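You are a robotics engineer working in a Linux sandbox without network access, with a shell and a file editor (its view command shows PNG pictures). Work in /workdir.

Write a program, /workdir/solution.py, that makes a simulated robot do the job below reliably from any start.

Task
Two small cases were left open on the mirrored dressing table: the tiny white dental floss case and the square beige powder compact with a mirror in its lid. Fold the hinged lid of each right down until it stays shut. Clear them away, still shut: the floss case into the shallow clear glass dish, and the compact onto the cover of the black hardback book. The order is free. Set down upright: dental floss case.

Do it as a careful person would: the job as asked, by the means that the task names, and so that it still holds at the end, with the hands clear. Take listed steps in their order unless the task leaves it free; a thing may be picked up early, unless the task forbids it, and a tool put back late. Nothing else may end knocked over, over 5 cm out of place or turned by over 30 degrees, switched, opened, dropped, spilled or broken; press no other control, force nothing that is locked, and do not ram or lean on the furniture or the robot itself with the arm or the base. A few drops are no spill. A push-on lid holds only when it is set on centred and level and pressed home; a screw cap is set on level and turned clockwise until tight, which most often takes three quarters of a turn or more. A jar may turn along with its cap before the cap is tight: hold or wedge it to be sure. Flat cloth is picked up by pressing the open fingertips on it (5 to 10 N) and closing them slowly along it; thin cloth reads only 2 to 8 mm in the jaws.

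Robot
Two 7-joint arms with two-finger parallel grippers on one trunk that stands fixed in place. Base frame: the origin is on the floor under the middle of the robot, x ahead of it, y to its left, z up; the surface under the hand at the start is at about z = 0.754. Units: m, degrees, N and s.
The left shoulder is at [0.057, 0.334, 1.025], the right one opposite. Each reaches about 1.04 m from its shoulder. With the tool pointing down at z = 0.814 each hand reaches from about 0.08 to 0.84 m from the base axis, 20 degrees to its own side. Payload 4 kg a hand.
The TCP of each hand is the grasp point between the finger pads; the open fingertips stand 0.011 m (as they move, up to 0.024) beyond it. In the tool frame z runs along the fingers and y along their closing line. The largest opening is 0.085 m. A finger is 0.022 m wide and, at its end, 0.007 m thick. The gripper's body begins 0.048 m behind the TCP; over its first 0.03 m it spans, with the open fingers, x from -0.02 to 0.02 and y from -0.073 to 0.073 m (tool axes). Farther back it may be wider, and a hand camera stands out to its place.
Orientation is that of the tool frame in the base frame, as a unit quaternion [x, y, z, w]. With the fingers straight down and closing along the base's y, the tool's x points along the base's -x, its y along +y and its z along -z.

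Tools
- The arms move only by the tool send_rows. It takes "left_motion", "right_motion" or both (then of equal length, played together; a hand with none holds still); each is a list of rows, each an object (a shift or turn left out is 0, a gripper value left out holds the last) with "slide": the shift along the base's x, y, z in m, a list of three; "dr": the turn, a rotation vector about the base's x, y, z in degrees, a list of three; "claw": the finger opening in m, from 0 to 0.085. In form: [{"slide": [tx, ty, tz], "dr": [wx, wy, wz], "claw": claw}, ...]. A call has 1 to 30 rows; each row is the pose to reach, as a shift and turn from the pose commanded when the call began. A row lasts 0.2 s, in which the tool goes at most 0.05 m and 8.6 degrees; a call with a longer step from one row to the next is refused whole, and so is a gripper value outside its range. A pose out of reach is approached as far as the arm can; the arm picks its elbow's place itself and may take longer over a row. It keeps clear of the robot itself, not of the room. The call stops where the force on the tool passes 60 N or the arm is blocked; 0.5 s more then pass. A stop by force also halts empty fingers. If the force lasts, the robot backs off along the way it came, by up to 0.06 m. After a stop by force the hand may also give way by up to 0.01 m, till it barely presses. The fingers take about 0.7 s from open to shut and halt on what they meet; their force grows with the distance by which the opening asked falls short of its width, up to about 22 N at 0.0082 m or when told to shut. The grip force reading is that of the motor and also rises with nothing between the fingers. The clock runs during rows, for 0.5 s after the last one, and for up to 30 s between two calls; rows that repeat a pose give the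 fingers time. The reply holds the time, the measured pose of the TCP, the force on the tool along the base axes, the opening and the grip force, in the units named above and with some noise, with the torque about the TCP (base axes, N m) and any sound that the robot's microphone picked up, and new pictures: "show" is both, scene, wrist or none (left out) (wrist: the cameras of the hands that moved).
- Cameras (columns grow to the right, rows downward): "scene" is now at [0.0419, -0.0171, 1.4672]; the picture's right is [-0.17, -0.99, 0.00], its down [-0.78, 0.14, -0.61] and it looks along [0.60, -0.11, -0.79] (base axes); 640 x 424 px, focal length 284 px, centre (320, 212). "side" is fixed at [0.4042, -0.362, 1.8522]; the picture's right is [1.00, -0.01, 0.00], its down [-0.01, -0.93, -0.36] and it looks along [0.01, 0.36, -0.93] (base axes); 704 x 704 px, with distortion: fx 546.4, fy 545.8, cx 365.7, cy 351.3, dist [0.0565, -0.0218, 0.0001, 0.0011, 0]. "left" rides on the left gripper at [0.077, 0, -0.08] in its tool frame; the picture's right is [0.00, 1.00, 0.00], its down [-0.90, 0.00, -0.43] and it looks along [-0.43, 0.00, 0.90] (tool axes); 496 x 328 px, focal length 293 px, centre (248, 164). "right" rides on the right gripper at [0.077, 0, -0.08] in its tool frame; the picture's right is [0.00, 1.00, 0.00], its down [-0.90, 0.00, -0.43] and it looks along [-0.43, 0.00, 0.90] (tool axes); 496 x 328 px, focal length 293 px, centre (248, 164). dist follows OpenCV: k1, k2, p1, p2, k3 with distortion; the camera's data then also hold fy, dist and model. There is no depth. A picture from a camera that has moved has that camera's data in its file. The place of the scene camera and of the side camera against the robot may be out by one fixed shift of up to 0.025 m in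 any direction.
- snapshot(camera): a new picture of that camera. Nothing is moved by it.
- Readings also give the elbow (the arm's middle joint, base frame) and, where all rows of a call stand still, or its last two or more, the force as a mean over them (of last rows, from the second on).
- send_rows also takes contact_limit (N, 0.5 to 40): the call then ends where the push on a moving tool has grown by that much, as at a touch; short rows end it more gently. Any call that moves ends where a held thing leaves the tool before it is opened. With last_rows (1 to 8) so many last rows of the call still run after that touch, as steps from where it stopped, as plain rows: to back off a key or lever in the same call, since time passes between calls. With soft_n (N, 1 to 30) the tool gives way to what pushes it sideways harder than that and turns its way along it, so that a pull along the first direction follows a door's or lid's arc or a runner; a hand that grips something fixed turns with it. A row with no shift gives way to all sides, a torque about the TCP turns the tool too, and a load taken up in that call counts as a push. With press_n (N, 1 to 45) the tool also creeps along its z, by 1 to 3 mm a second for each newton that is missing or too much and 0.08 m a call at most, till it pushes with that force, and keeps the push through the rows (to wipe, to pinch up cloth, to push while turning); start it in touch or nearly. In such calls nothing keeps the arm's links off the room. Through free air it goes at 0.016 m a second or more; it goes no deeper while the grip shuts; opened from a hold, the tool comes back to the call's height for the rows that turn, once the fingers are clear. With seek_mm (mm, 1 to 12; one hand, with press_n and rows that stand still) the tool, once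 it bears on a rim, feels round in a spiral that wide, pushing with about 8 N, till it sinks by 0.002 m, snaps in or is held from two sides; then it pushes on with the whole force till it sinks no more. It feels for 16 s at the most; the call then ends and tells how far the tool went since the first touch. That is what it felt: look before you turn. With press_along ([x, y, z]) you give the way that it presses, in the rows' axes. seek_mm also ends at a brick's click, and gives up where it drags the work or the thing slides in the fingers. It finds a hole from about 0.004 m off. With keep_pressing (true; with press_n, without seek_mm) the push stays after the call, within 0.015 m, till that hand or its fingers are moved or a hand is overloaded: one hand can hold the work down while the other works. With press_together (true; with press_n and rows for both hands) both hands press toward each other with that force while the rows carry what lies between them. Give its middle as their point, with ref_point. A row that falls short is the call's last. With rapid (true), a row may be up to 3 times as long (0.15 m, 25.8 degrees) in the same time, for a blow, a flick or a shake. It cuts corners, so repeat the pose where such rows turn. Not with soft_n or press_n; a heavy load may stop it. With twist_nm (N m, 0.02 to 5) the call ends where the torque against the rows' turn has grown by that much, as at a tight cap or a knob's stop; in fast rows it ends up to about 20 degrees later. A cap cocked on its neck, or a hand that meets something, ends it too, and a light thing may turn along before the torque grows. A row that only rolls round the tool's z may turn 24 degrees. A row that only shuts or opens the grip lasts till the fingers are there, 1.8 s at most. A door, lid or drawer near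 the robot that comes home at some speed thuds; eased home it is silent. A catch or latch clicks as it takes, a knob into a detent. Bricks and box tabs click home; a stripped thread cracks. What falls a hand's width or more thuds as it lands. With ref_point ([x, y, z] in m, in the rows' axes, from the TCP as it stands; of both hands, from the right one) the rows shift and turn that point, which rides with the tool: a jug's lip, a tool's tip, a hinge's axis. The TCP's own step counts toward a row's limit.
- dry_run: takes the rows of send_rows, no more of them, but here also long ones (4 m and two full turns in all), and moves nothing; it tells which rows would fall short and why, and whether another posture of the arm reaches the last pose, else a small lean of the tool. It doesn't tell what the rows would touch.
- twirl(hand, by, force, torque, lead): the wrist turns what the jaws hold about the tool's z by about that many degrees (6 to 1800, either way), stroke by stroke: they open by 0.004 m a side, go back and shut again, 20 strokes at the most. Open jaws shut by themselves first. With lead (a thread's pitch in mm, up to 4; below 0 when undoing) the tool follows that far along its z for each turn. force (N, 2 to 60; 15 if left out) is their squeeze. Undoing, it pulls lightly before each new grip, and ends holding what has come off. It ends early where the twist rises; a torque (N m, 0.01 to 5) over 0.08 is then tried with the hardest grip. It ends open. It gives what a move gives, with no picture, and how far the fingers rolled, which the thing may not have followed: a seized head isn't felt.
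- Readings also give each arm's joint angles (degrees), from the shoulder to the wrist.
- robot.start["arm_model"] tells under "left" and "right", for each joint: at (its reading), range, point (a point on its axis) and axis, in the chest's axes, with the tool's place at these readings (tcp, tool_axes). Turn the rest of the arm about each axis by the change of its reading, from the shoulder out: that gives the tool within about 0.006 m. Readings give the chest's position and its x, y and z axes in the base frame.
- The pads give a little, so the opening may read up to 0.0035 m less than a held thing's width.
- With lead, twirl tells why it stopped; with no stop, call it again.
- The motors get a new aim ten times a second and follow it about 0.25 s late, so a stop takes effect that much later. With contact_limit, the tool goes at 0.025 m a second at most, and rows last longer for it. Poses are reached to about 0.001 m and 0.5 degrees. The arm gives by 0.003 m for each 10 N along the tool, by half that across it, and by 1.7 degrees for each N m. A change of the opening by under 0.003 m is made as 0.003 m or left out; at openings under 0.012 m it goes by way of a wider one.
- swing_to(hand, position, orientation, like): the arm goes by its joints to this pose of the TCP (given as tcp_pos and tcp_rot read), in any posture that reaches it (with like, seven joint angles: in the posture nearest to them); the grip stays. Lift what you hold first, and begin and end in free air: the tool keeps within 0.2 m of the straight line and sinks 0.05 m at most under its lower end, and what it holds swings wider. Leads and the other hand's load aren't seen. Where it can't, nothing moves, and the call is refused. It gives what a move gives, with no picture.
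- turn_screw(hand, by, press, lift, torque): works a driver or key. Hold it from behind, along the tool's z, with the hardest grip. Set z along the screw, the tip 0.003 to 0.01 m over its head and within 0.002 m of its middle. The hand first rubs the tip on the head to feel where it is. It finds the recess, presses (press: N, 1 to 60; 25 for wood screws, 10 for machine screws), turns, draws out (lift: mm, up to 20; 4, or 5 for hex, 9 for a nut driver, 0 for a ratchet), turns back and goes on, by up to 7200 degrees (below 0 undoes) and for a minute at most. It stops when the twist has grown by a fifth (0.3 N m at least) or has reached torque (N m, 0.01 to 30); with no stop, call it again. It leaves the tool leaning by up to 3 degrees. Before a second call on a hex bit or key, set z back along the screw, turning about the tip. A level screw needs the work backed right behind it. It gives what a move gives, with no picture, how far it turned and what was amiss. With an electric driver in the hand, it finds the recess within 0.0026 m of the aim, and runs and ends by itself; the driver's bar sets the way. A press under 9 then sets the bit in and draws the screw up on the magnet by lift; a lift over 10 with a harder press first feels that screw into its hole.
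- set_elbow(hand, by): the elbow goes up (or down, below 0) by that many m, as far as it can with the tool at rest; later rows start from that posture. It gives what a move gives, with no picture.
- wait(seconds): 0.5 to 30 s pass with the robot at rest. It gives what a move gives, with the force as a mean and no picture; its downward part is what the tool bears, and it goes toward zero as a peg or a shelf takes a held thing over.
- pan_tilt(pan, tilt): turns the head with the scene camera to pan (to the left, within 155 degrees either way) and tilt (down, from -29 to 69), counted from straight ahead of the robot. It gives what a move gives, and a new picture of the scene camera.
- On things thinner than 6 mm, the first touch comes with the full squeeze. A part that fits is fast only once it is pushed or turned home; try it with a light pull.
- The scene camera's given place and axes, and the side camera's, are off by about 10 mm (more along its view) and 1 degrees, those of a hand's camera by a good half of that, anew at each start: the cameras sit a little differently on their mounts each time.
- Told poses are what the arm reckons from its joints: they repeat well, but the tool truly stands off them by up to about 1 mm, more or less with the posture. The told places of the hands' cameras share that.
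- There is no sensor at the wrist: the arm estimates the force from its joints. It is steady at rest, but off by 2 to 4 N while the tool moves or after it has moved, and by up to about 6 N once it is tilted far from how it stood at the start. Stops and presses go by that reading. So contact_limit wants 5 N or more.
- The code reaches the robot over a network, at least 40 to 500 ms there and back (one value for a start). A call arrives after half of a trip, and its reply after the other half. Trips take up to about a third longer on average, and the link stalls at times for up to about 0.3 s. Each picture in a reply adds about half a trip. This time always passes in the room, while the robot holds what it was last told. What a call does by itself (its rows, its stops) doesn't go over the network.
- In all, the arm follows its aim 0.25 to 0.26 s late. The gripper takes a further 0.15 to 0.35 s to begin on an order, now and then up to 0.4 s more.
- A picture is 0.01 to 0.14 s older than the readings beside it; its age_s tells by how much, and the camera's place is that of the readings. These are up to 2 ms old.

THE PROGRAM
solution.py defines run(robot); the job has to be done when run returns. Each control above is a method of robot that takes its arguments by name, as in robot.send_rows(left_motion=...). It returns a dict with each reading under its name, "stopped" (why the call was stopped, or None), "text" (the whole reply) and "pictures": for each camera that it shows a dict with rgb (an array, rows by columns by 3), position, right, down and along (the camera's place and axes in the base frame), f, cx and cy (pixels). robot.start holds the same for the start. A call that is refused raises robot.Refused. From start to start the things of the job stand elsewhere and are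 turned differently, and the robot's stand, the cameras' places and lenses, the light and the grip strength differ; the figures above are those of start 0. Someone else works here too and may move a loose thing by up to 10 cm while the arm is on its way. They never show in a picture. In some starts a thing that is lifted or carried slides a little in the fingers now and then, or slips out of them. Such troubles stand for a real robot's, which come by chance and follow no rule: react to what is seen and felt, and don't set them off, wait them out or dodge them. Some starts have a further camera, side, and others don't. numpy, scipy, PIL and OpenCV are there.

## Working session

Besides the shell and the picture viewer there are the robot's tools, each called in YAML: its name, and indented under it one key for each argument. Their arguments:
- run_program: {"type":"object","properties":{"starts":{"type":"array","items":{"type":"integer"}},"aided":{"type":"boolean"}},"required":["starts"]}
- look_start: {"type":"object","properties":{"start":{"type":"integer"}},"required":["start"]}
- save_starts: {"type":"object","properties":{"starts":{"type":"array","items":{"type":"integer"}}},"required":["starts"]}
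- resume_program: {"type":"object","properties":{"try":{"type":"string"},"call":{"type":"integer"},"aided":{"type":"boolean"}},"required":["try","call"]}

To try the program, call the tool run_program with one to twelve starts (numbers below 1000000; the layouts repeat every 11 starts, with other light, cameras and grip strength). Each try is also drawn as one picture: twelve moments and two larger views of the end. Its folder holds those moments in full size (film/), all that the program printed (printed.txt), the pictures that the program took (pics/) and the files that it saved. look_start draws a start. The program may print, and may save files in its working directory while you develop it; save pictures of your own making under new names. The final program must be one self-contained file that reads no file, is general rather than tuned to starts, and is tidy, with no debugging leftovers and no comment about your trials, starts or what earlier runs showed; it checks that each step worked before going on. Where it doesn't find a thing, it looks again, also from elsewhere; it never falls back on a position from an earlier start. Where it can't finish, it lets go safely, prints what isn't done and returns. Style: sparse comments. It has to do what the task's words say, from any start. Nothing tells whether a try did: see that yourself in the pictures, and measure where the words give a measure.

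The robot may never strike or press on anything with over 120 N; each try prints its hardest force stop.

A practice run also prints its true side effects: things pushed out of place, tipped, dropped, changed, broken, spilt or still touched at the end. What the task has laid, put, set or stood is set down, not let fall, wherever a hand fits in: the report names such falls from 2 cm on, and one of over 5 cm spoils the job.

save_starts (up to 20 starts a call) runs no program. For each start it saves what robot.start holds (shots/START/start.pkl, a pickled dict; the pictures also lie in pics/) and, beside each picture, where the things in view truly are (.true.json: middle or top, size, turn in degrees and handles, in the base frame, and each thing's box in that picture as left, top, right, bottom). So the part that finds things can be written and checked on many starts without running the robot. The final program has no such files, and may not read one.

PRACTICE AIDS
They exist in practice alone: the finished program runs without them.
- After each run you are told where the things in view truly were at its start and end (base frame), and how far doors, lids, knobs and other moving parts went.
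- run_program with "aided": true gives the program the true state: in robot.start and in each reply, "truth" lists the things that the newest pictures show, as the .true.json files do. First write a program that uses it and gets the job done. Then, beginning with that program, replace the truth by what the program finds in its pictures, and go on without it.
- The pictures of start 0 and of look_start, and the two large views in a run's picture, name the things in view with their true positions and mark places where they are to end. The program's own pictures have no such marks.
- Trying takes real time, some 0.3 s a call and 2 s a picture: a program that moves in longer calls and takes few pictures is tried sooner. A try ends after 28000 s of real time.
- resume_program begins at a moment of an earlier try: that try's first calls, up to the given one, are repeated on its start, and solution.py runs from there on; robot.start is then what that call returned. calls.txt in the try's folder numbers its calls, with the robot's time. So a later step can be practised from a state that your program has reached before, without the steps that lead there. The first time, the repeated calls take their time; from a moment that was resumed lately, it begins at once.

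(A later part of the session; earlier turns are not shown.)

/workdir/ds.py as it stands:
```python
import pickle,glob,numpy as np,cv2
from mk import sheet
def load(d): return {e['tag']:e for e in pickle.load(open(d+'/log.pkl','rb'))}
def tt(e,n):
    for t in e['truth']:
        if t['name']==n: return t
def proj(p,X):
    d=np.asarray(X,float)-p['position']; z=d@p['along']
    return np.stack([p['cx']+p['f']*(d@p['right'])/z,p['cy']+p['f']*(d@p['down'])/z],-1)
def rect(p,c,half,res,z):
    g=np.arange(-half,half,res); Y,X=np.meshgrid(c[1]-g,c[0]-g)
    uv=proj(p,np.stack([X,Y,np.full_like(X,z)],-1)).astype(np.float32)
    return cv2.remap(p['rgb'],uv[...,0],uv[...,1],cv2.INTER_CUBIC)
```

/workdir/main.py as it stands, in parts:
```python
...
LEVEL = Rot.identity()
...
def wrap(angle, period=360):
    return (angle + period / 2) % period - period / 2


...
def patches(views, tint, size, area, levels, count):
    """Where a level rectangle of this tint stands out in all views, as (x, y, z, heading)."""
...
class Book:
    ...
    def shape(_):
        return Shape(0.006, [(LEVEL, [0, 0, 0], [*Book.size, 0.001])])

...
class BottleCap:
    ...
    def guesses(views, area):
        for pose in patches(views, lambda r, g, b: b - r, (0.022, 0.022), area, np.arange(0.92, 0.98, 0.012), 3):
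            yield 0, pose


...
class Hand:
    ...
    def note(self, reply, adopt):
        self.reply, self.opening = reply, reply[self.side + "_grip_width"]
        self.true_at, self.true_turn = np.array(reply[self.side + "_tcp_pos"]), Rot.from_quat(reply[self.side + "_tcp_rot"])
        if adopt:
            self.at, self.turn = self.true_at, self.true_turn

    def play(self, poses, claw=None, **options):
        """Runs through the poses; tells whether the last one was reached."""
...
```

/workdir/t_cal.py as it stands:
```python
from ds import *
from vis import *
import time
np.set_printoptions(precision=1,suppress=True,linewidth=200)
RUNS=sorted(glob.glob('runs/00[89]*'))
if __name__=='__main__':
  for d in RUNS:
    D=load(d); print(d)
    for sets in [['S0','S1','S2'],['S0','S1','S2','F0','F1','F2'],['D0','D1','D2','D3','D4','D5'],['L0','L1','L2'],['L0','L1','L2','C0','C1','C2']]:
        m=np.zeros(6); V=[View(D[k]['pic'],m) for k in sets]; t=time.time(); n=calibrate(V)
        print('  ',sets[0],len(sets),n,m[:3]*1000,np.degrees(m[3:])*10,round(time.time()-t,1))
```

```bash
cd /workdir && python3 - <<'E'
s=open('main.py').read()
s=s.replace("[(LEVEL, [0, 0, 0], [*Book.size, 0.001])]","[(LEVEL, [0, 0, -0.006], [*Book.size, 0.012])]")
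s=s.replace("""        for pose in patches(views, lambda r, g, b: b - r, (0.022, 0.022), area, np.arange(0.92, 0.98, 0.012), 3):
            yield 0, pose
""","""        for z in np.arange(0.92, 0.98, 0.012):
            for pose in patches(views, lambda r, g, b: b - r, (0.022, 0.022), area, (z,), 2):
                yield 0, pose
""")
open('main.py','w').write(s)
E
python3 t_find.py | grep comp
cat > dbg.py <<'E'


# ---- development only ----
import pickle as _pk, time as _tm, traceback as _tb
_LOG=[]; _K={}; _F=[None]; _T=[0]
def _p(*a): print(f'{_T[0]:6.1f}',*a,file=_F[0],flush=True)
def _r(x,n=4): return np.round(np.array(x,float),n).tolist()
_NAMES={'floss case':('dental floss case','floss case lid',-90),'powder compact':('powder compact','powder compact lid',0),'glass dish':('crystal dish',None,0),'black book':('black hardback book',None,0),'bottle':('bottle cap',None,0)}
def _tr(kind):
    n,l,off=_NAMES[kind.name]; t=_K.get(n)
    return '' if not t else f"| true {t['centre']} h={wrap(t['yaw']+off):.0f} tilt={t['tilt']} z={t['foot_top_z']} lid={_K.get(l,{}).get('now')}"
def _d(t): return None if not t else f"state={t.state} {_r(t.pose[:3])} h={wrap(t.pose[3]):.1f} sc={t.score:.2f} ev={t.evidence*1000:.0f}"
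class _Rb:
    def __init__(s,r): s.r=r; s.start=r.start; s.Refused=r.Refused; s.n=0
    def __getattr__(s,k):
        def f(**kw):
            try: r=getattr(s.r,k)(**kw)
            except s.r.Refused as e: _p('REFUSED',k,e); raise
            s.n+=1; _T[0]=r.get('time_s',_T[0])
            for t in r.get('truth') or []: _K[t['name']]=t
            side='left' if 'left_motion' in kw or kw.get('hand')=='left' or kw.get('camera')=='left' else 'right'
            if k!='dry_run':
                _p(f'  #{s.n}',k[:5],side[0],len(kw.get(side+'_motion',[])),'at',r[side+'_tcp_pos'],'F',r[side+'_wrist_force'],'w',r[side+'_grip_width'],'j',[round(v) for v in r[side+'_joint angles']][3:],*([ 'STOP:',r['stopped']] if r['stopped'] else []),*(['HEARD:',r['heard']] if r.get('heard') else []))
            return r
        return f
_view=Hand.view
def _v(s):
    v=_view(s); v.idx=len(_LOG)
    _LOG.append(dict(hand=s.side,pic=s.reply['pictures'][s.side],screens=v.screens,mount=s.mount,truth=dict(_K),t=_T[0],pos=s.true_at,rot=s.true_turn.as_quat(),w=s.opening)); return v
Hand.view=_v
_find=find
def find(views,kind,area,last=None):
    t=_find(views,kind,area,last); _p('FIND',kind.name,[v.idx for v in views],_d(t),_tr(kind)); return t
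_fit=fit; _LF=[None]
def fit(*a,**k):
    _LF[0]=_fit(*a,**k); return _LF[0]
_st=still_there
def still_there(hand,thing,*a):
    ok=_st(hand,thing,*a); _p('CHECK',thing.kind.name,len(_LOG)-1,ok,_d(_LF[0]),'shift',_r((_LF[0].pose-thing.pose)*[1e3,1e3,1e3,1],1),_tr(thing.kind)); return ok
def _wrapf(name):
    f=globals()[name]
    def g(*a,**k):
        _p('>>',name)
        try: return f(*a,**k)
        except Setback as e: _p('!!',name,e); raise
    globals()[name]=g
for _n in ('fold_floss','fold_compact','press_shut','pick_up','carry','set_down','stand_up'):
    if _n in globals(): _wrapf(_n)
_run=run
def run(robot):
    _F[0]=open('log.txt','w')
    try: _run(_Rb(robot))
    except Exception: _tb.print_exc(file=_F[0]); raise
    finally:
        _pk.dump(_LOG,open('log.pkl','wb')); _F[0].close()
E
cat main.py dbg.py > solution.py
```

```text
  comp 100 0.53 [ 0.3  0.1 -1.4  0.9] book 0 0.39 [-2.1  0.4  2.  -0.1] cap 0 0.57 [ 1.2  0.4 -0.8 -0. ] 1.7
  comp 100 0.61 [-0.3 -0.8  0.5  0.1] book 0 0.45 [-4.3 -2.1  5.4 -0.3] cap 0 0.53 [-0.4 -0.2 -0.5 -0. ] 1.6
  comp 100 0.60 [-0.5  0.2  0.3 -0.1] book 0 0.46 [-1.5  0.8  2.1 -0.3] cap 0 0.57 [-1.   0.5  0.2 -0. ] 1.7
  comp 100 0.51 [ 0.2 -1.6 -3.5 -0.3] book 0 0.49 [-0.7 -2.7  0.  -0.4] cap 0 0.59 [ 0.  -1.4 -3.1 -0. ] 1.5
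  comp 100 0.58 [ 0.1 -1.1 -1.3 -0.1] book 0 0.44 [-0.9 -0.5  1.  -0.1] cap 0 0.61 [ 0.2 -0.  -1.5 -0. ] 1.6
  comp 100 0.43 [ 3.8 -1.7  3.4 -1.2] book 0 0.42 [ 1.3 -2.9  7.2 -0.8] cap 0 0.42 [ 1.8 -2.2  4.5 -0. ] 1.6
  comp 100 0.57 [-0.  -0.2 -2.7  1.6] book 0 0.41 [-6.7 -1.2  3.9  0.6] cap 0 0.60 [-0.8  0.9 -2.8 -0. ] 1.6
  comp 100 0.58 [-0.2 -1.6  0.3  0.2] book 0 0.43 [-3.7 -4.1  7.  -0.3] cap 0 0.55 [ 0.  -1.4  0.7 -0. ] 1.3
  comp 100 0.49 [-0.7 -0.9 -4.1  1.3] book 0 0.46 [-1.4 -0.  -0.1 -0.2] cap 0 0.53 [-0.7 -0.3 -2.7 -0. ] 1.3
  comp 100 0.55 [ 1.5 -0.7  2.4  1.4] book 0 0.47 [ 0.8 -0.5  3.2 -0.7] cap 0 0.58 [ 1.5 -0.3  1.6 -0. ] 1.3
  comp 100 0.61 [ 0.6 -1.2  1.6  0.1] book 0 0.43 [-3.2 -2.1  6.1 -0.4] cap 0 0.55 [ 0.5 -0.8  0.9 -0. ] 1.5
  comp 100 0.48 [-0.6 -0.5 -0.6 -0.4] book 0 0.45 [-0.2  0.7  1.3 -0.3] cap 0 0.56 [ 0.5 -0.1 -0.8 -0. ] 1.4
```

run_program:
  starts: [0,9]
  aided: true

```text
start 0: the program crashed; ended at 60 s after 21 calls; force stops 0; side effects: none; picture: runs/010_start0/film.png
truly, at the start (base frame, m): floss case lid middle [0.475, -0.16, 0.781], turned to 100.7 degrees (shut 0.0, open 115.0); powder compact lid middle [0.495, 0.336, 0.845], turned to 100.0 degrees (shut 0.0, open 125.0); dental floss case middle [0.491, -0.154, 0.767], turned 109.0 degrees; crystal dish middle [0.57, -0.428, 0.816], turned 104.0 degrees; powder compact middle [0.456, 0.354, 0.805], turned 155.0 degrees; black hardback book middle [0.736, 0.339, 0.878], turned 180.0 degrees; bottle cap middle [0.585, 0.28, 0.932], turned -150.0 degrees; splash mask bottle middle [0.585, 0.28, 0.867], turned -150.0 degrees; jar lid middle [0.616, 0.318, 0.829], turned -90.0 degrees; small glass jar middle [0.616, 0.318, 0.816], turned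 -90.0 degrees; torn-off sachet strip middle [0.557, -0.114, 0.754], its own corners [[0.604, -0.094, 0.754], [0.499, -0.112, 0.754], [0.497, -0.135, 0.754], [0.62, -0.113, 0.754]], 100% lying open; torn mask sachet middle [0.52, 0.005, 0.758], its own corners [[0.59, -0.06, 0.757], [0.594, 0.065, 0.757], [0.453, 0.069, 0.76], [0.447, -0.055, 0.759]], 100% lying open; used backing paper middle [0.544, 0.001, 0.763], its own corners [[0.481, 0.043, 0.764], [0.495, 0.045, 0.764], [0.533, -0.051, 0.765], [0.518, -0.053, 0.761]], 58% lying open; book cover middle [0.738, 0.339, 0.886], turned to -0.0 degrees (shut 0.0, open 175.0); flower stopper middle [0.691, 0.016, 0.851], turned -128.0 degrees; jar lid middle [0.565, 0.54, 0.839], turned -90.0 degrees
truly, at the end (base frame, m): floss case lid middle [0.475, -0.16, 0.781], turned to 100.7 degrees (shut 0.0, open 115.0); powder compact lid middle [0.495, 0.336, 0.845], turned to 100.0 degrees (shut 0.0, open 125.0); dental floss case middle [0.491, -0.154, 0.767], turned 109.0 degrees; crystal dish middle [0.57, -0.428, 0.816], turned 104.0 degrees; powder compact middle [0.456, 0.354, 0.805], turned 155.0 degrees; black hardback book middle [0.736, 0.339, 0.878], turned 180.0 degrees; torn-off sachet strip middle [0.557, -0.114, 0.754], its own corners [[0.604, -0.094, 0.754], [0.499, -0.112, 0.754], [0.497, -0.135, 0.754], [0.62, -0.113, 0.754]], 100% lying open; torn mask sachet middle [0.52, 0.005, 0.758], its own corners [[0.59, -0.06, 0.757], [0.594, 0.065, 0.757], [0.453, 0.069, 0.76], [0.447, -0.055, 0.759]], 100% lying open; used backing paper middle [0.544, 0.001, 0.763], its own corners [[0.481, 0.043, 0.764], [0.495, 0.045, 0.764], [0.533, -0.051, 0.765], [0.518, -0.053, 0.761]], 58% lying open; dressing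 table wide drawer middle [0.569, -0.077, 0.662], slid to 0.0 (shut 0.0, open 0.257); wooden incense holder middle [0.662, -0.247, 0.763], turned -177.0 degrees; bottle cap middle [0.585, 0.28, 0.932], turned -150.0 degrees; lower mask half middle [0.711, -0.129, 0.755], its own corners [[0.675, -0.07, 0.755], [0.664, -0.178, 0.755], [0.739, -0.239, 0.755], [0.762, -0.027, 0.755]], 100% lying open; splash mask bottle middle [0.585, 0.28, 0.867], turned -150.0 degrees; perfume bottle middle [0.694, 0.017, 0.795], turned -128.0 degrees; flower stopper middle [0.691, 0.016, 0.851], turned -128.0 degrees
truly, parts that move: floss case lid turns from 0 (shut) to 115 (open) degrees: 100.7 at the start, 100.7 to 100.7 on the way, 100.7 at the end; powder compact lid turns from 0 (shut) to 125 (open) degrees: 100 at the start, 100 to 100 on the way, 100 at the end; book cover turns from 0 (shut) to 175 (open) degrees: -0 at the start, -0 to -0 on the way, -0 at the end; dressing table top right drawer slides from 0 (shut) to 273 (open) mm: 0 at the start, 0 to 0 on the way, 0 at the end; dressing table wide drawer slides from 0 (shut) to 257 (open) mm: 0 at the start, 0 to 0 on the way, 0 at the end
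Traceback (most recent call last):
  File "solution.py", line 818, in run
    try: _run(_Rb(robot))
         ~~~~^^^^^^^^^^^^
  File "solution.py", line 762, in run
    trouble = clear_away(hand, kind, goal_kind, fold, others)
  File "solution.py", line 735, in clear_away
    fold(hand, case)
    ~~~~^^^^^^^^^^^^
  File "solution.py", line 810, in g
    try: return f(*a,**k)
                ~^^^^^^^^
  File "solution.py", line 604, in fold_floss
    come_down(hand, case, *poses[0], 0.048, 0.025)
    ~~~~~~~~~^^^^^^^^^^^^^^^^^^^^^^^^^^^^^^^^^^^^^
  File "solution.py", line 587, in come_down
    if not still_there(hand, case):
           ~~~~~~~~~~~^^^^^^^^^^^^
  File "solution.py", line 805, in still_there
    ok=_st(hand,thing,*a); _p('CHECK',thing.kind.name,len(_LOG)-1,ok,_d(_LF[0]),'shift',_r((_LF[0].pose-thing.pose)*[1e3,1e3,1e3,1],1),_tr(thing.kind)); return ok
  File "solution.py", line 576, in still_there
    now = fit([hand.view()], thing.kind, thing.state, thing.pose, thing.kind.spread * [1, 1, 0, 1])
               ~~~~~~~~~^^
  File "solution.py", line 794, in _v
    v=_view(s); v.idx=len(_LOG)
  File "solution.py", line 481, in view
    self.note(self.robot.snapshot(camera=self.side), False)
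              ~~~~~~~~~~~~~~~~~~~^^^^^^^^^^^^^^^^^^
  File "solution.py", line 789, in f
    _p(f'  #{s.n}',k[:5],side[0],len(kw.get(side+'_motion',[])),'at',r[side+'_tcp_pos'],'F',r[side+'_wrist_force'],'w',r[side+'_grip_width'],'j',[round(v) for v in r[side+'_joint angles']][3:],*([ 'STOP:',r['stopped']] if r['stopped'] else []),*(['HEARD:',r['heard']] if r.get('heard') else []))
                                                                     ~^^^^^^^^^^^^^^^^^
KeyError: 'right_tcp_pos'

start 9: the program crashed; ended at 52 s after 21 calls; force stops 0; side effects: none; picture: runs/010_start9/film.png
truly, at the start (base frame, m): floss case lid middle [0.477, -0.286, 0.781], turned to 100.7 degrees (shut 0.0, open 115.0); powder compact lid middle [0.48, 0.22, 0.845], turned to 100.0 degrees (shut 0.0, open 125.0); dental floss case middle [0.494, -0.285, 0.767], turned 94.0 degrees; crystal dish middle [0.496, -0.521, 0.816], turned 1.0 degrees; powder compact middle [0.465, 0.26, 0.805], turned 111.0 degrees; black hardback book middle [0.736, 0.339, 0.878], turned 180.0 degrees; bottle cap middle [0.585, 0.28, 0.932], turned -150.0 degrees; splash mask bottle middle [0.585, 0.28, 0.867], turned -150.0 degrees; jar lid middle [0.616, 0.318, 0.829], turned -90.0 degrees; small glass jar middle [0.616, 0.318, 0.816], turned -90.0 degrees; gold bead bracelet middle [0.709, 0.173, 0.839], turned -140.0 degrees; gold beaded ring middle [0.69, 0.112, 0.837], turned 180.0 degrees; purple stone middle [0.742, 0.117, 0.888], turned -156.0 degrees; jar lid middle [0.599, 0.11, 0.774], turned -90.0 degrees; book cover middle [0.738, 0.339, 0.886], turned to -0.0 degrees (shut 0.0, open 175.0); jewelry box top drawer middle [0.734, 0.15, 0.837], slid to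 0.0 (shut 0.0, open 0.095)
truly, at the end (base frame, m): floss case lid middle [0.477, -0.286, 0.781], turned to 100.7 degrees (shut 0.0, open 115.0); powder compact lid middle [0.48, 0.22, 0.845], turned to 100.0 degrees (shut 0.0, open 125.0); dental floss case middle [0.494, -0.285, 0.767], turned 94.0 degrees; crystal dish middle [0.496, -0.521, 0.816], turned 1.0 degrees; powder compact middle [0.465, 0.26, 0.805], turned 111.0 degrees; black hardback book middle [0.736, 0.339, 0.878], turned 180.0 degrees; torn-off sachet strip middle [0.557, -0.114, 0.754], its own corners [[0.604, -0.094, 0.754], [0.499, -0.112, 0.754], [0.497, -0.135, 0.754], [0.62, -0.113, 0.754]], 100% lying open; wooden incense holder middle [0.662, -0.247, 0.763], turned -177.0 degrees; bottle cap middle [0.585, 0.28, 0.932], turned -150.0 degrees; dressing table top right drawer middle [0.558, -0.497, 0.689], slid to 0.0 (shut 0.0, open 0.273); small porcelain jug middle [0.73, -0.338, 0.795], turned -172.0 degrees; dressing table wide drawer middle [0.569, -0.077, 0.662], slid to 0.0 (shut 0.0, open 0.257); splash mask bottle middle [0.585, 0.28, 0.867], turned -150.0 degrees; lower mask half middle [0.711, -0.129, 0.755], its own corners [[0.675, -0.07, 0.755], [0.664, -0.178, 0.755], [0.739, -0.239, 0.755], [0.762, -0.027, 0.755]], 100% lying open; torn mask sachet middle [0.52, 0.005, 0.758], its own corners [[0.59, -0.06, 0.757], [0.594, 0.065, 0.757], [0.453, 0.069, 0.76], [0.447, -0.055, 0.759]], 100% lying open; used backing paper middle [0.544, 0.001, 0.763], its own corners [[0.481, 0.043, 0.764], [0.495, 0.045, 0.764], [0.533, -0.051, 0.765], [0.518, -0.053, 0.761]], 58% lying open
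truly, parts that move: floss case lid turns from 0 (shut) to 115 (open) degrees: 100.7 at the start, 100.7 to 100.7 on the way, 100.7 at the end; powder compact lid turns from 0 (shut) to 125 (open) degrees: 100 at the start, 100 to 100 on the way, 100 at the end; book cover turns from 0 (shut) to 175 (open) degrees: -0 at the start, -0 to -0 on the way, -0 at the end; jewelry box top drawer slides from 0 (shut) to 95 (open) mm: 0 at the start, 0 to 0 on the way, 0 at the end; dressing table top right drawer slides from 0 (shut) to 273 (open) mm: 0 at the start, 0 to 0 on the way, 0 at the end; dressing table wide drawer slides from 0 (shut) to 257 (open) mm: 0 at the start, 0 to 0 on the way, 0 at the end
Traceback (most recent call last):
  File "solution.py", line 818, in run
    try: _run(_Rb(robot))
         ~~~~^^^^^^^^^^^^
  File "solution.py", line 762, in run
    trouble = clear_away(hand, kind, goal_kind, fold, others)
  File "solution.py", line 735, in clear_away
    fold(hand, case)
    ~~~~^^^^^^^^^^^^
  File "solution.py", line 810, in g
    try: return f(*a,**k)
                ~^^^^^^^^
  File "solution.py", line 604, in fold_floss
    come_down(hand, case, *poses[0], 0.048, 0.025)
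    ~~~~~~~~~^^^^^^^^^^^^^^^^^^^^^^^^^^^^^^^^^^^^^
  File "solution.py", line 587, in come_down
    if not still_there(hand, case):
           ~~~~~~~~~~~^^^^^^^^^^^^
  File "solution.py", line 805, in still_there
    ok=_st(hand,thing,*a); _p('CHECK',thing.kind.name,len(_LOG)-1,ok,_d(_LF[0]),'shift',_r((_LF[0].pose-thing.pose)*[1e3,1e3,1e3,1],1),_tr(thing.kind)); return ok
  File "solution.py", line 576, in still_there
    now = fit([hand.view()], thing.kind, thing.state, thing.pose, thing.kind.spread * [1, 1, 0, 1])
               ~~~~~~~~~^^
  File "solution.py", line 794, in _v
    v=_view(s); v.idx=len(_LOG)
  File "solution.py", line 481, in view
    self.note(self.robot.snapshot(camera=self.side), False)
              ~~~~~~~~~~~~~~~~~~~^^^^^^^^^^^^^^^^^^
  File "solution.py", line 789, in f
    _p(f'  #{s.n}',k[:5],side[0],len(kw.get(side+'_motion',[])),'at',r[side+'_tcp_pos'],'F',r[side+'_wrist_force'],'w',r[side+'_grip_width'],'j',[round(v) for v in r[side+'_joint angles']][3:],*([ 'STOP:',r['stopped']] if r['stopped'] else []),*(['HEARD:',r['heard']] if r.get('heard') else []))
                                                                     ~^^^^^^^^^^^^^^^^^
KeyError: 'right_tcp_pos'
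```

```bash
cd /workdir && python3 - <<'E'
s=open('main.py').read()
s=s.replace("""            self.note(self.robot.snapshot(camera=self.side), False)
""","""            self.play([(self.at, self.turn)], show="wrist")
""")
open('main.py','w').write(s)
E
cat main.py dbg.py > solution.py; cat runs/010_start0/log.txt; wc -l main.py
```

```text
   1.5   #1 send_ l 1 at [0.4596, 0.2905, 1.08] F [0.0, 0.6, -0.6] w 0.0851 j [85, 25, 87, 150]
   2.7   #2 send_ l 1 at [0.4498, 0.2906, 1.0797] F [0.0, 0.6, 0.2] w 0.0851 j [86, 24, 86, 150]
   5.0   #3 swing l 0 at [0.4194, 0.3204, 1.08] F [0.3, -0.8, 0.7] w 0.0851 j [92, 9, 81, 139]
   6.2   #4 send_ r 1 at [0.4446, -0.1169, 1.0799] F [0.5, 1.2, 0.3] w 0.0851 j [78, 11, 84, 141]
   7.4   #5 send_ r 1 at [0.4446, -0.1169, 1.08] F [0.2, 2.1, 0.4] w 0.0851 j [78, 11, 84, 141]
  10.3   #6 swing r 0 at [0.4202, -0.2201, 1.0803] F [0.8, 1.6, 0.0] w 0.0851 j [89, 16, 83, 117]
  12.5   #7 send_ r 5 at [0.4622, -0.0997, 1.0132] F [-0.8, -1.5, 0.4] w 0.0851 j [82, 31, 80, 124]
  15.1   #8 send_ r 7 at [0.5201, -0.1839, 1.0247] F [-3.7, -1.4, 0.9] w 0.0851 j [70, 19, 88, 107]
  18.1   #9 send_ r 9 at [0.5462, -0.1027, 1.0136] F [-1.3, -0.3, 0.0] w 0.0851 j [66, 19, 82, 46]
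  21.1   #10 send_ r 8 at [0.5501, -0.3707, 1.0361] F [-0.4, -1.4, 1.6] w 0.0851 j [74, 17, 81, 81]
  23.9   #11 send_ r 7 at [0.5346, -0.4253, 1.0452] F [-0.4, -0.1, -0.6] w 0.0851 j [62, 18, 96, 132]
  26.6   #12 send_ r 7 at [0.5041, -0.4401, 1.0416] F [0.8, -0.5, -0.3] w 0.0851 j [74, 29, 92, 169]
  26.6 FIND floss case [0, 1, 2, 3, 4, 5] state=100 [0.4908, -0.155, 0.7566] h=19.0 sc=0.43 ev=58 | true [0.491, -0.154, 0.767] h=19 tilt=0 z=[0.754, 0.781] lid=100.7
  26.6 FIND glass dish [0, 1, 2, 3, 4, 5] state=0 [0.569, -0.4286, 0.8041] h=0.0 sc=0.22 ev=25 | true [0.57, -0.428, 0.816] h=104 tilt=0 z=[0.8, 0.831] lid=None
  35.9   #13 send_ r 3 at [0.5505, -0.4286, 0.9802] F [-0.9, -0.7, -0.5] w 0.0851 j [72, 34, 87, 166]
  38.6   #14 send_ r 7 at [0.5829, -0.443, 0.981] F [-0.9, -1.4, 0.4] w 0.0851 j [47, 20, 103, 135]
  41.5   #15 send_ r 8 at [0.5691, -0.4099, 0.9802] F [0.3, -2.1, 0.6] w 0.0851 j [75, 15, 75, 86]
  41.5 FIND glass dish [6, 7, 8] state=0 [0.5699, -0.4288, 0.8015] h=0.0 sc=0.28 ev=78 | true [0.57, -0.428, 0.816] h=104 tilt=0 z=[0.8, 0.831] lid=None
  46.8   #16 send_ r 9 at [0.4905, -0.1425, 0.9295] F [-1.6, -1.5, 1.1] w 0.0851 j [94, 15, 58, 53]
  49.7   #17 send_ r 8 at [0.5057, -0.1705, 0.9297] F [-1.3, -0.5, -0.1] w 0.0851 j [80, 16, 75, 104]
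  52.3   #18 send_ r 7 at [0.4785, -0.155, 0.9296] F [-0.2, -0.6, -0.6] w 0.0851 j [88, 34, 75, 128]
  52.3 FIND floss case [9, 10, 11] state=100 [0.4908, -0.155, 0.7546] h=18.9 sc=0.52 ev=112 | true [0.491, -0.154, 0.767] h=19 tilt=0 z=[0.754, 0.781] lid=100.7
  52.3 >> fold_floss
  56.5   #19 send_ r 8 at [0.4682, -0.1629, 0.8271] F [-2.6, 0.6, -0.3] w 0.0484 j [131, 104, 26, 76]
  58.7   #20 send_ r 6 at [0.4681, -0.1626, 0.8023] F [-0.4, -0.8, 1.0] w 0.0484 j [132, 113, 30, 68]
Traceback (most recent call last):
  File "solution.py", line 818, in run
    try: _run(_Rb(robot))
         ~~~~^^^^^^^^^^^^
  File "solution.py", line 762, in run
    trouble = clear_away(hand, kind, goal_kind, fold, others)
  File "solution.py", line 735, in clear_away
    fold(hand, case)
    ~~~~^^^^^^^^^^^^
  File "solution.py", line 810, in g
    try: return f(*a,**k)
                ~^^^^^^^^
  File "solution.py", line 604, in fold_floss
    come_down(hand, case, *poses[0], 0.048, 0.025)
    ~~~~~~~~~^^^^^^^^^^^^^^^^^^^^^^^^^^^^^^^^^^^^^
  File "solution.py", line 587, in come_down
    if not still_there(hand, case):
           ~~~~~~~~~~~^^^^^^^^^^^^
  File "solution.py", line 805, in still_there
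    ok=_st(hand,thing,*a); _p('CHECK',thing.kind.name,len(_LOG)-1,ok,_d(_LF[0]),'shift',_r((_LF[0].pose-thing.pose)*[1e3,1e3,1e3,1],1),_tr(thing.kind)); return ok
  File "solution.py", line 576, in still_there
    now = fit([hand.view()], thing.kind, thing.state, thing.pose, thing.kind.spread * [1, 1, 0, 1])
               ~~~~~~~~~^^
  File "solution.py", line 794, in _v
    v=_view(s); v.idx=len(_LOG)
  File "solution.py", line 481, in view
    self.note(self.robot.snapshot(camera=self.side), False)
              ~~~~~~~~~~~~~~~~~~~^^^^^^^^^^^^^^^^^^
  File "solution.py", line 789, in f
    _p(f'  #{s.n}',k[:5],side[0],len(kw.get(side+'_motion',[])),'at',r[side+'_tcp_pos'],'F',r[side+'_wrist_force'],'w',r[side+'_grip_width'],'j',[round(v) for v in r[side+'_joint angles']][3:],*([ 'STOP:',r['stopped']] if r['stopped'] else []),*(['HEARD:',r['heard']] if r.get('heard') else []))
                                                                     ~^^^^^^^^^^^^^^^^^
KeyError: 'right_tcp_pos'
766 main.py
```

run_program:
  starts: [0,9]
  aided: true

```text
start 0: the program ran to its end; ended at 509 s after 206 calls; force stops 0; side effects: none; picture: runs/011_start0/film.png
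truly, at the start (base frame, m): floss case lid middle [0.475, -0.16, 0.781], turned to 100.7 degrees (shut 0.0, open 115.0); powder compact lid middle [0.495, 0.336, 0.845], turned to 100.0 degrees (shut 0.0, open 125.0); dental floss case middle [0.491, -0.154, 0.767], turned 109.0 degrees; crystal dish middle [0.57, -0.428, 0.816], turned 104.0 degrees; powder compact middle [0.456, 0.354, 0.805], turned 155.0 degrees; black hardback book middle [0.736, 0.339, 0.878], turned 180.0 degrees; bottle cap middle [0.585, 0.28, 0.932], turned -150.0 degrees; splash mask bottle middle [0.585, 0.28, 0.867], turned -150.0 degrees; jar lid middle [0.616, 0.318, 0.829], turned -90.0 degrees; small glass jar middle [0.616, 0.318, 0.816], turned -90.0 degrees; torn-off sachet strip middle [0.557, -0.114, 0.754], its own corners [[0.604, -0.094, 0.754], [0.499, -0.112, 0.754], [0.497, -0.135, 0.754], [0.62, -0.113, 0.754]], 100% lying open; torn mask sachet middle [0.52, 0.005, 0.758], its own corners [[0.59, -0.06, 0.757], [0.594, 0.065, 0.757], [0.453, 0.069, 0.76], [0.447, -0.055, 0.759]], 100% lying open; used backing paper middle [0.544, 0.001, 0.763], its own corners [[0.481, 0.043, 0.764], [0.495, 0.045, 0.764], [0.533, -0.051, 0.765], [0.518, -0.053, 0.761]], 58% lying open; book cover middle [0.738, 0.339, 0.886], turned to -0.0 degrees (shut 0.0, open 175.0); flower stopper middle [0.691, 0.016, 0.851], turned -128.0 degrees; jar lid middle [0.565, 0.54, 0.839], turned -90.0 degrees
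truly, at the end (base frame, m): floss case lid middle [0.568, -0.429, 0.834], turned to -0.0 degrees (shut 0.0, open 115.0); powder compact lid middle [0.464, 0.353, 0.814], turned to -0.0 degrees (shut 0.0, open 125.0); dental floss case middle [0.568, -0.429, 0.818], turned 140.0 degrees; crystal dish middle [0.57, -0.428, 0.816], turned 104.0 degrees; powder compact middle [0.464, 0.352, 0.805], turned 156.0 degrees; black hardback book middle [0.736, 0.339, 0.878], turned 180.0 degrees; bottle cap middle [0.585, 0.28, 0.932], turned -150.0 degrees; splash mask bottle middle [0.585, 0.28, 0.867], turned -150.0 degrees; jar lid middle [0.616, 0.318, 0.829], turned -90.0 degrees; small glass jar middle [0.616, 0.318, 0.816], turned -90.0 degrees; jar lid middle [0.565, 0.54, 0.839], turned -90.0 degrees; bamboo stirrer middle [0.441, 0.56, 0.803], turned 3.0 degrees; torn-off sachet strip middle [0.557, -0.114, 0.754], its own corners [[0.604, -0.094, 0.754], [0.499, -0.112, 0.754], [0.497, -0.135, 0.754], [0.62, -0.113, 0.754]], 100% lying open; book cover middle [0.738, 0.339, 0.886], turned to -0.0 degrees (shut 0.0, open 175.0); clay mask jar middle [0.565, 0.54, 0.821], turned -90.0 degrees; green hardback book middle [0.736, 0.353, 0.852], turned -180.0 degrees
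truly, parts that move: floss case lid turns from 0 (shut) to 115 (open) degrees: 100.7 at the start, -0 to 100.8 on the way, -0 at the end; powder compact lid turns from 0 (shut) to 125 (open) degrees: 100 at the start, -0 to 100 on the way, -0 at the end; book cover turns from 0 (shut) to 175 (open) degrees: -0 at the start, -0 to -0 on the way, -0 at the end; dressing table top right drawer slides from 0 (shut) to 273 (open) mm: 0 at the start, 0 to 0 on the way, 0 at the end; dressing table wide drawer slides from 0 (shut) to 257 (open) mm: 0 at the start, 0 to 0 on the way, 0 at the end; dressing table second right drawer slides from 0 (shut) to 273 (open) mm: 0 at the start, 0 to 0 on the way, 0 at the end; jewelry box top drawer slides from 0 (shut) to 95 (open) mm: 0 at the start, 0 to 0 on the way, 0 at the end; dressing table top left drawer slides from 0 (shut) to 273 (open) mm: 0 at the start, 0 to 0 on the way, 0 at the end
The floss case is shut and in its place.
Not done with the powder compact: the lid is not down.

start 9: the program ran to its end; ended at 654 s after 316 calls; force stops 0; side effects: none; picture: runs/011_start9/film.png
truly, at the start (base frame, m): floss case lid middle [0.477, -0.286, 0.781], turned to 100.7 degrees (shut 0.0, open 115.0); powder compact lid middle [0.48, 0.22, 0.845], turned to 100.0 degrees (shut 0.0, open 125.0); dental floss case middle [0.494, -0.285, 0.767], turned 94.0 degrees; crystal dish middle [0.496, -0.521, 0.816], turned 1.0 degrees; powder compact middle [0.465, 0.26, 0.805], turned 111.0 degrees; black hardback book middle [0.736, 0.339, 0.878], turned 180.0 degrees; bottle cap middle [0.585, 0.28, 0.932], turned -150.0 degrees; splash mask bottle middle [0.585, 0.28, 0.867], turned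 -150.0 degrees; jar lid middle [0.616, 0.318, 0.829], turned -90.0 degrees; small glass jar middle [0.616, 0.318, 0.816], turned -90.0 degrees; gold bead bracelet middle [0.709, 0.173, 0.839], turned -140.0 degrees; gold beaded ring middle [0.69, 0.112, 0.837], turned 180.0 degrees; purple stone middle [0.742, 0.117, 0.888], turned -156.0 degrees; jar lid middle [0.599, 0.11, 0.774], turned -90.0 degrees; book cover middle [0.738, 0.339, 0.886], turned to -0.0 degrees (shut 0.0, open 175.0); jewelry box top drawer middle [0.734, 0.15, 0.837], slid to 0.0 (shut 0.0, open 0.095)
truly, at the end (base frame, m): floss case lid middle [0.496, -0.522, 0.834], turned to -0.0 degrees (shut 0.0, open 115.0); powder compact lid middle [0.467, 0.26, 0.814], turned to -0.0 degrees (shut 0.0, open 125.0); dental floss case middle [0.496, -0.522, 0.818], turned 140.0 degrees; crystal dish middle [0.496, -0.521, 0.816], turned 1.0 degrees; powder compact middle [0.467, 0.259, 0.805], turned 111.0 degrees; black hardback book middle [0.736, 0.339, 0.878], turned 180.0 degrees; bottle cap middle [0.585, 0.28, 0.932], turned -150.0 degrees; splash mask bottle middle [0.585, 0.28, 0.867], turned -150.0 degrees; jar lid middle [0.616, 0.318, 0.829], turned -90.0 degrees; small glass jar middle [0.616, 0.318, 0.816], turned -90.0 degrees; jar lid middle [0.565, 0.54, 0.839], turned -90.0 degrees; bamboo stirrer middle [0.441, 0.56, 0.803], turned 3.0 degrees; torn-off sachet strip middle [0.557, -0.114, 0.754], its own corners [[0.604, -0.094, 0.754], [0.499, -0.112, 0.754], [0.497, -0.135, 0.754], [0.62, -0.113, 0.754]], 100% lying open; book cover middle [0.738, 0.339, 0.886], turned to -0.0 degrees (shut 0.0, open 175.0); clay mask jar middle [0.565, 0.54, 0.821], turned -90.0 degrees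; green hardback book middle [0.736, 0.353, 0.852], turned -180.0 degrees
truly, parts that move: floss case lid turns from 0 (shut) to 115 (open) degrees: 100.7 at the start, -0 to 102 on the way, -0 at the end; powder compact lid turns from 0 (shut) to 125 (open) degrees: 100 at the start, -0 to 100 on the way, -0 at the end; book cover turns from 0 (shut) to 175 (open) degrees: -0 at the start, -0 to -0 on the way, -0 at the end; jewelry box top drawer slides from 0 (shut) to 95 (open) mm: 0 at the start, 0 to 0 on the way, 0 at the end; dressing table top right drawer slides from 0 (shut) to 273 (open) mm: 0 at the start, 0 to 0 on the way, 0 at the end; dressing table wide drawer slides from 0 (shut) to 257 (open) mm: 0 at the start, 0 to 0 on the way, 0 at the end; dressing table second right drawer slides from 0 (shut) to 273 (open) mm: 0 at the start, 0 to 0 on the way, 0 at the end; dressing table top left drawer slides from 0 (shut) to 273 (open) mm: 0 at the start, 0 to 0 on the way, 0 at the end
Not done with the floss case: it is no longer where it was.
Not done with the powder compact: the lid is not down.
```

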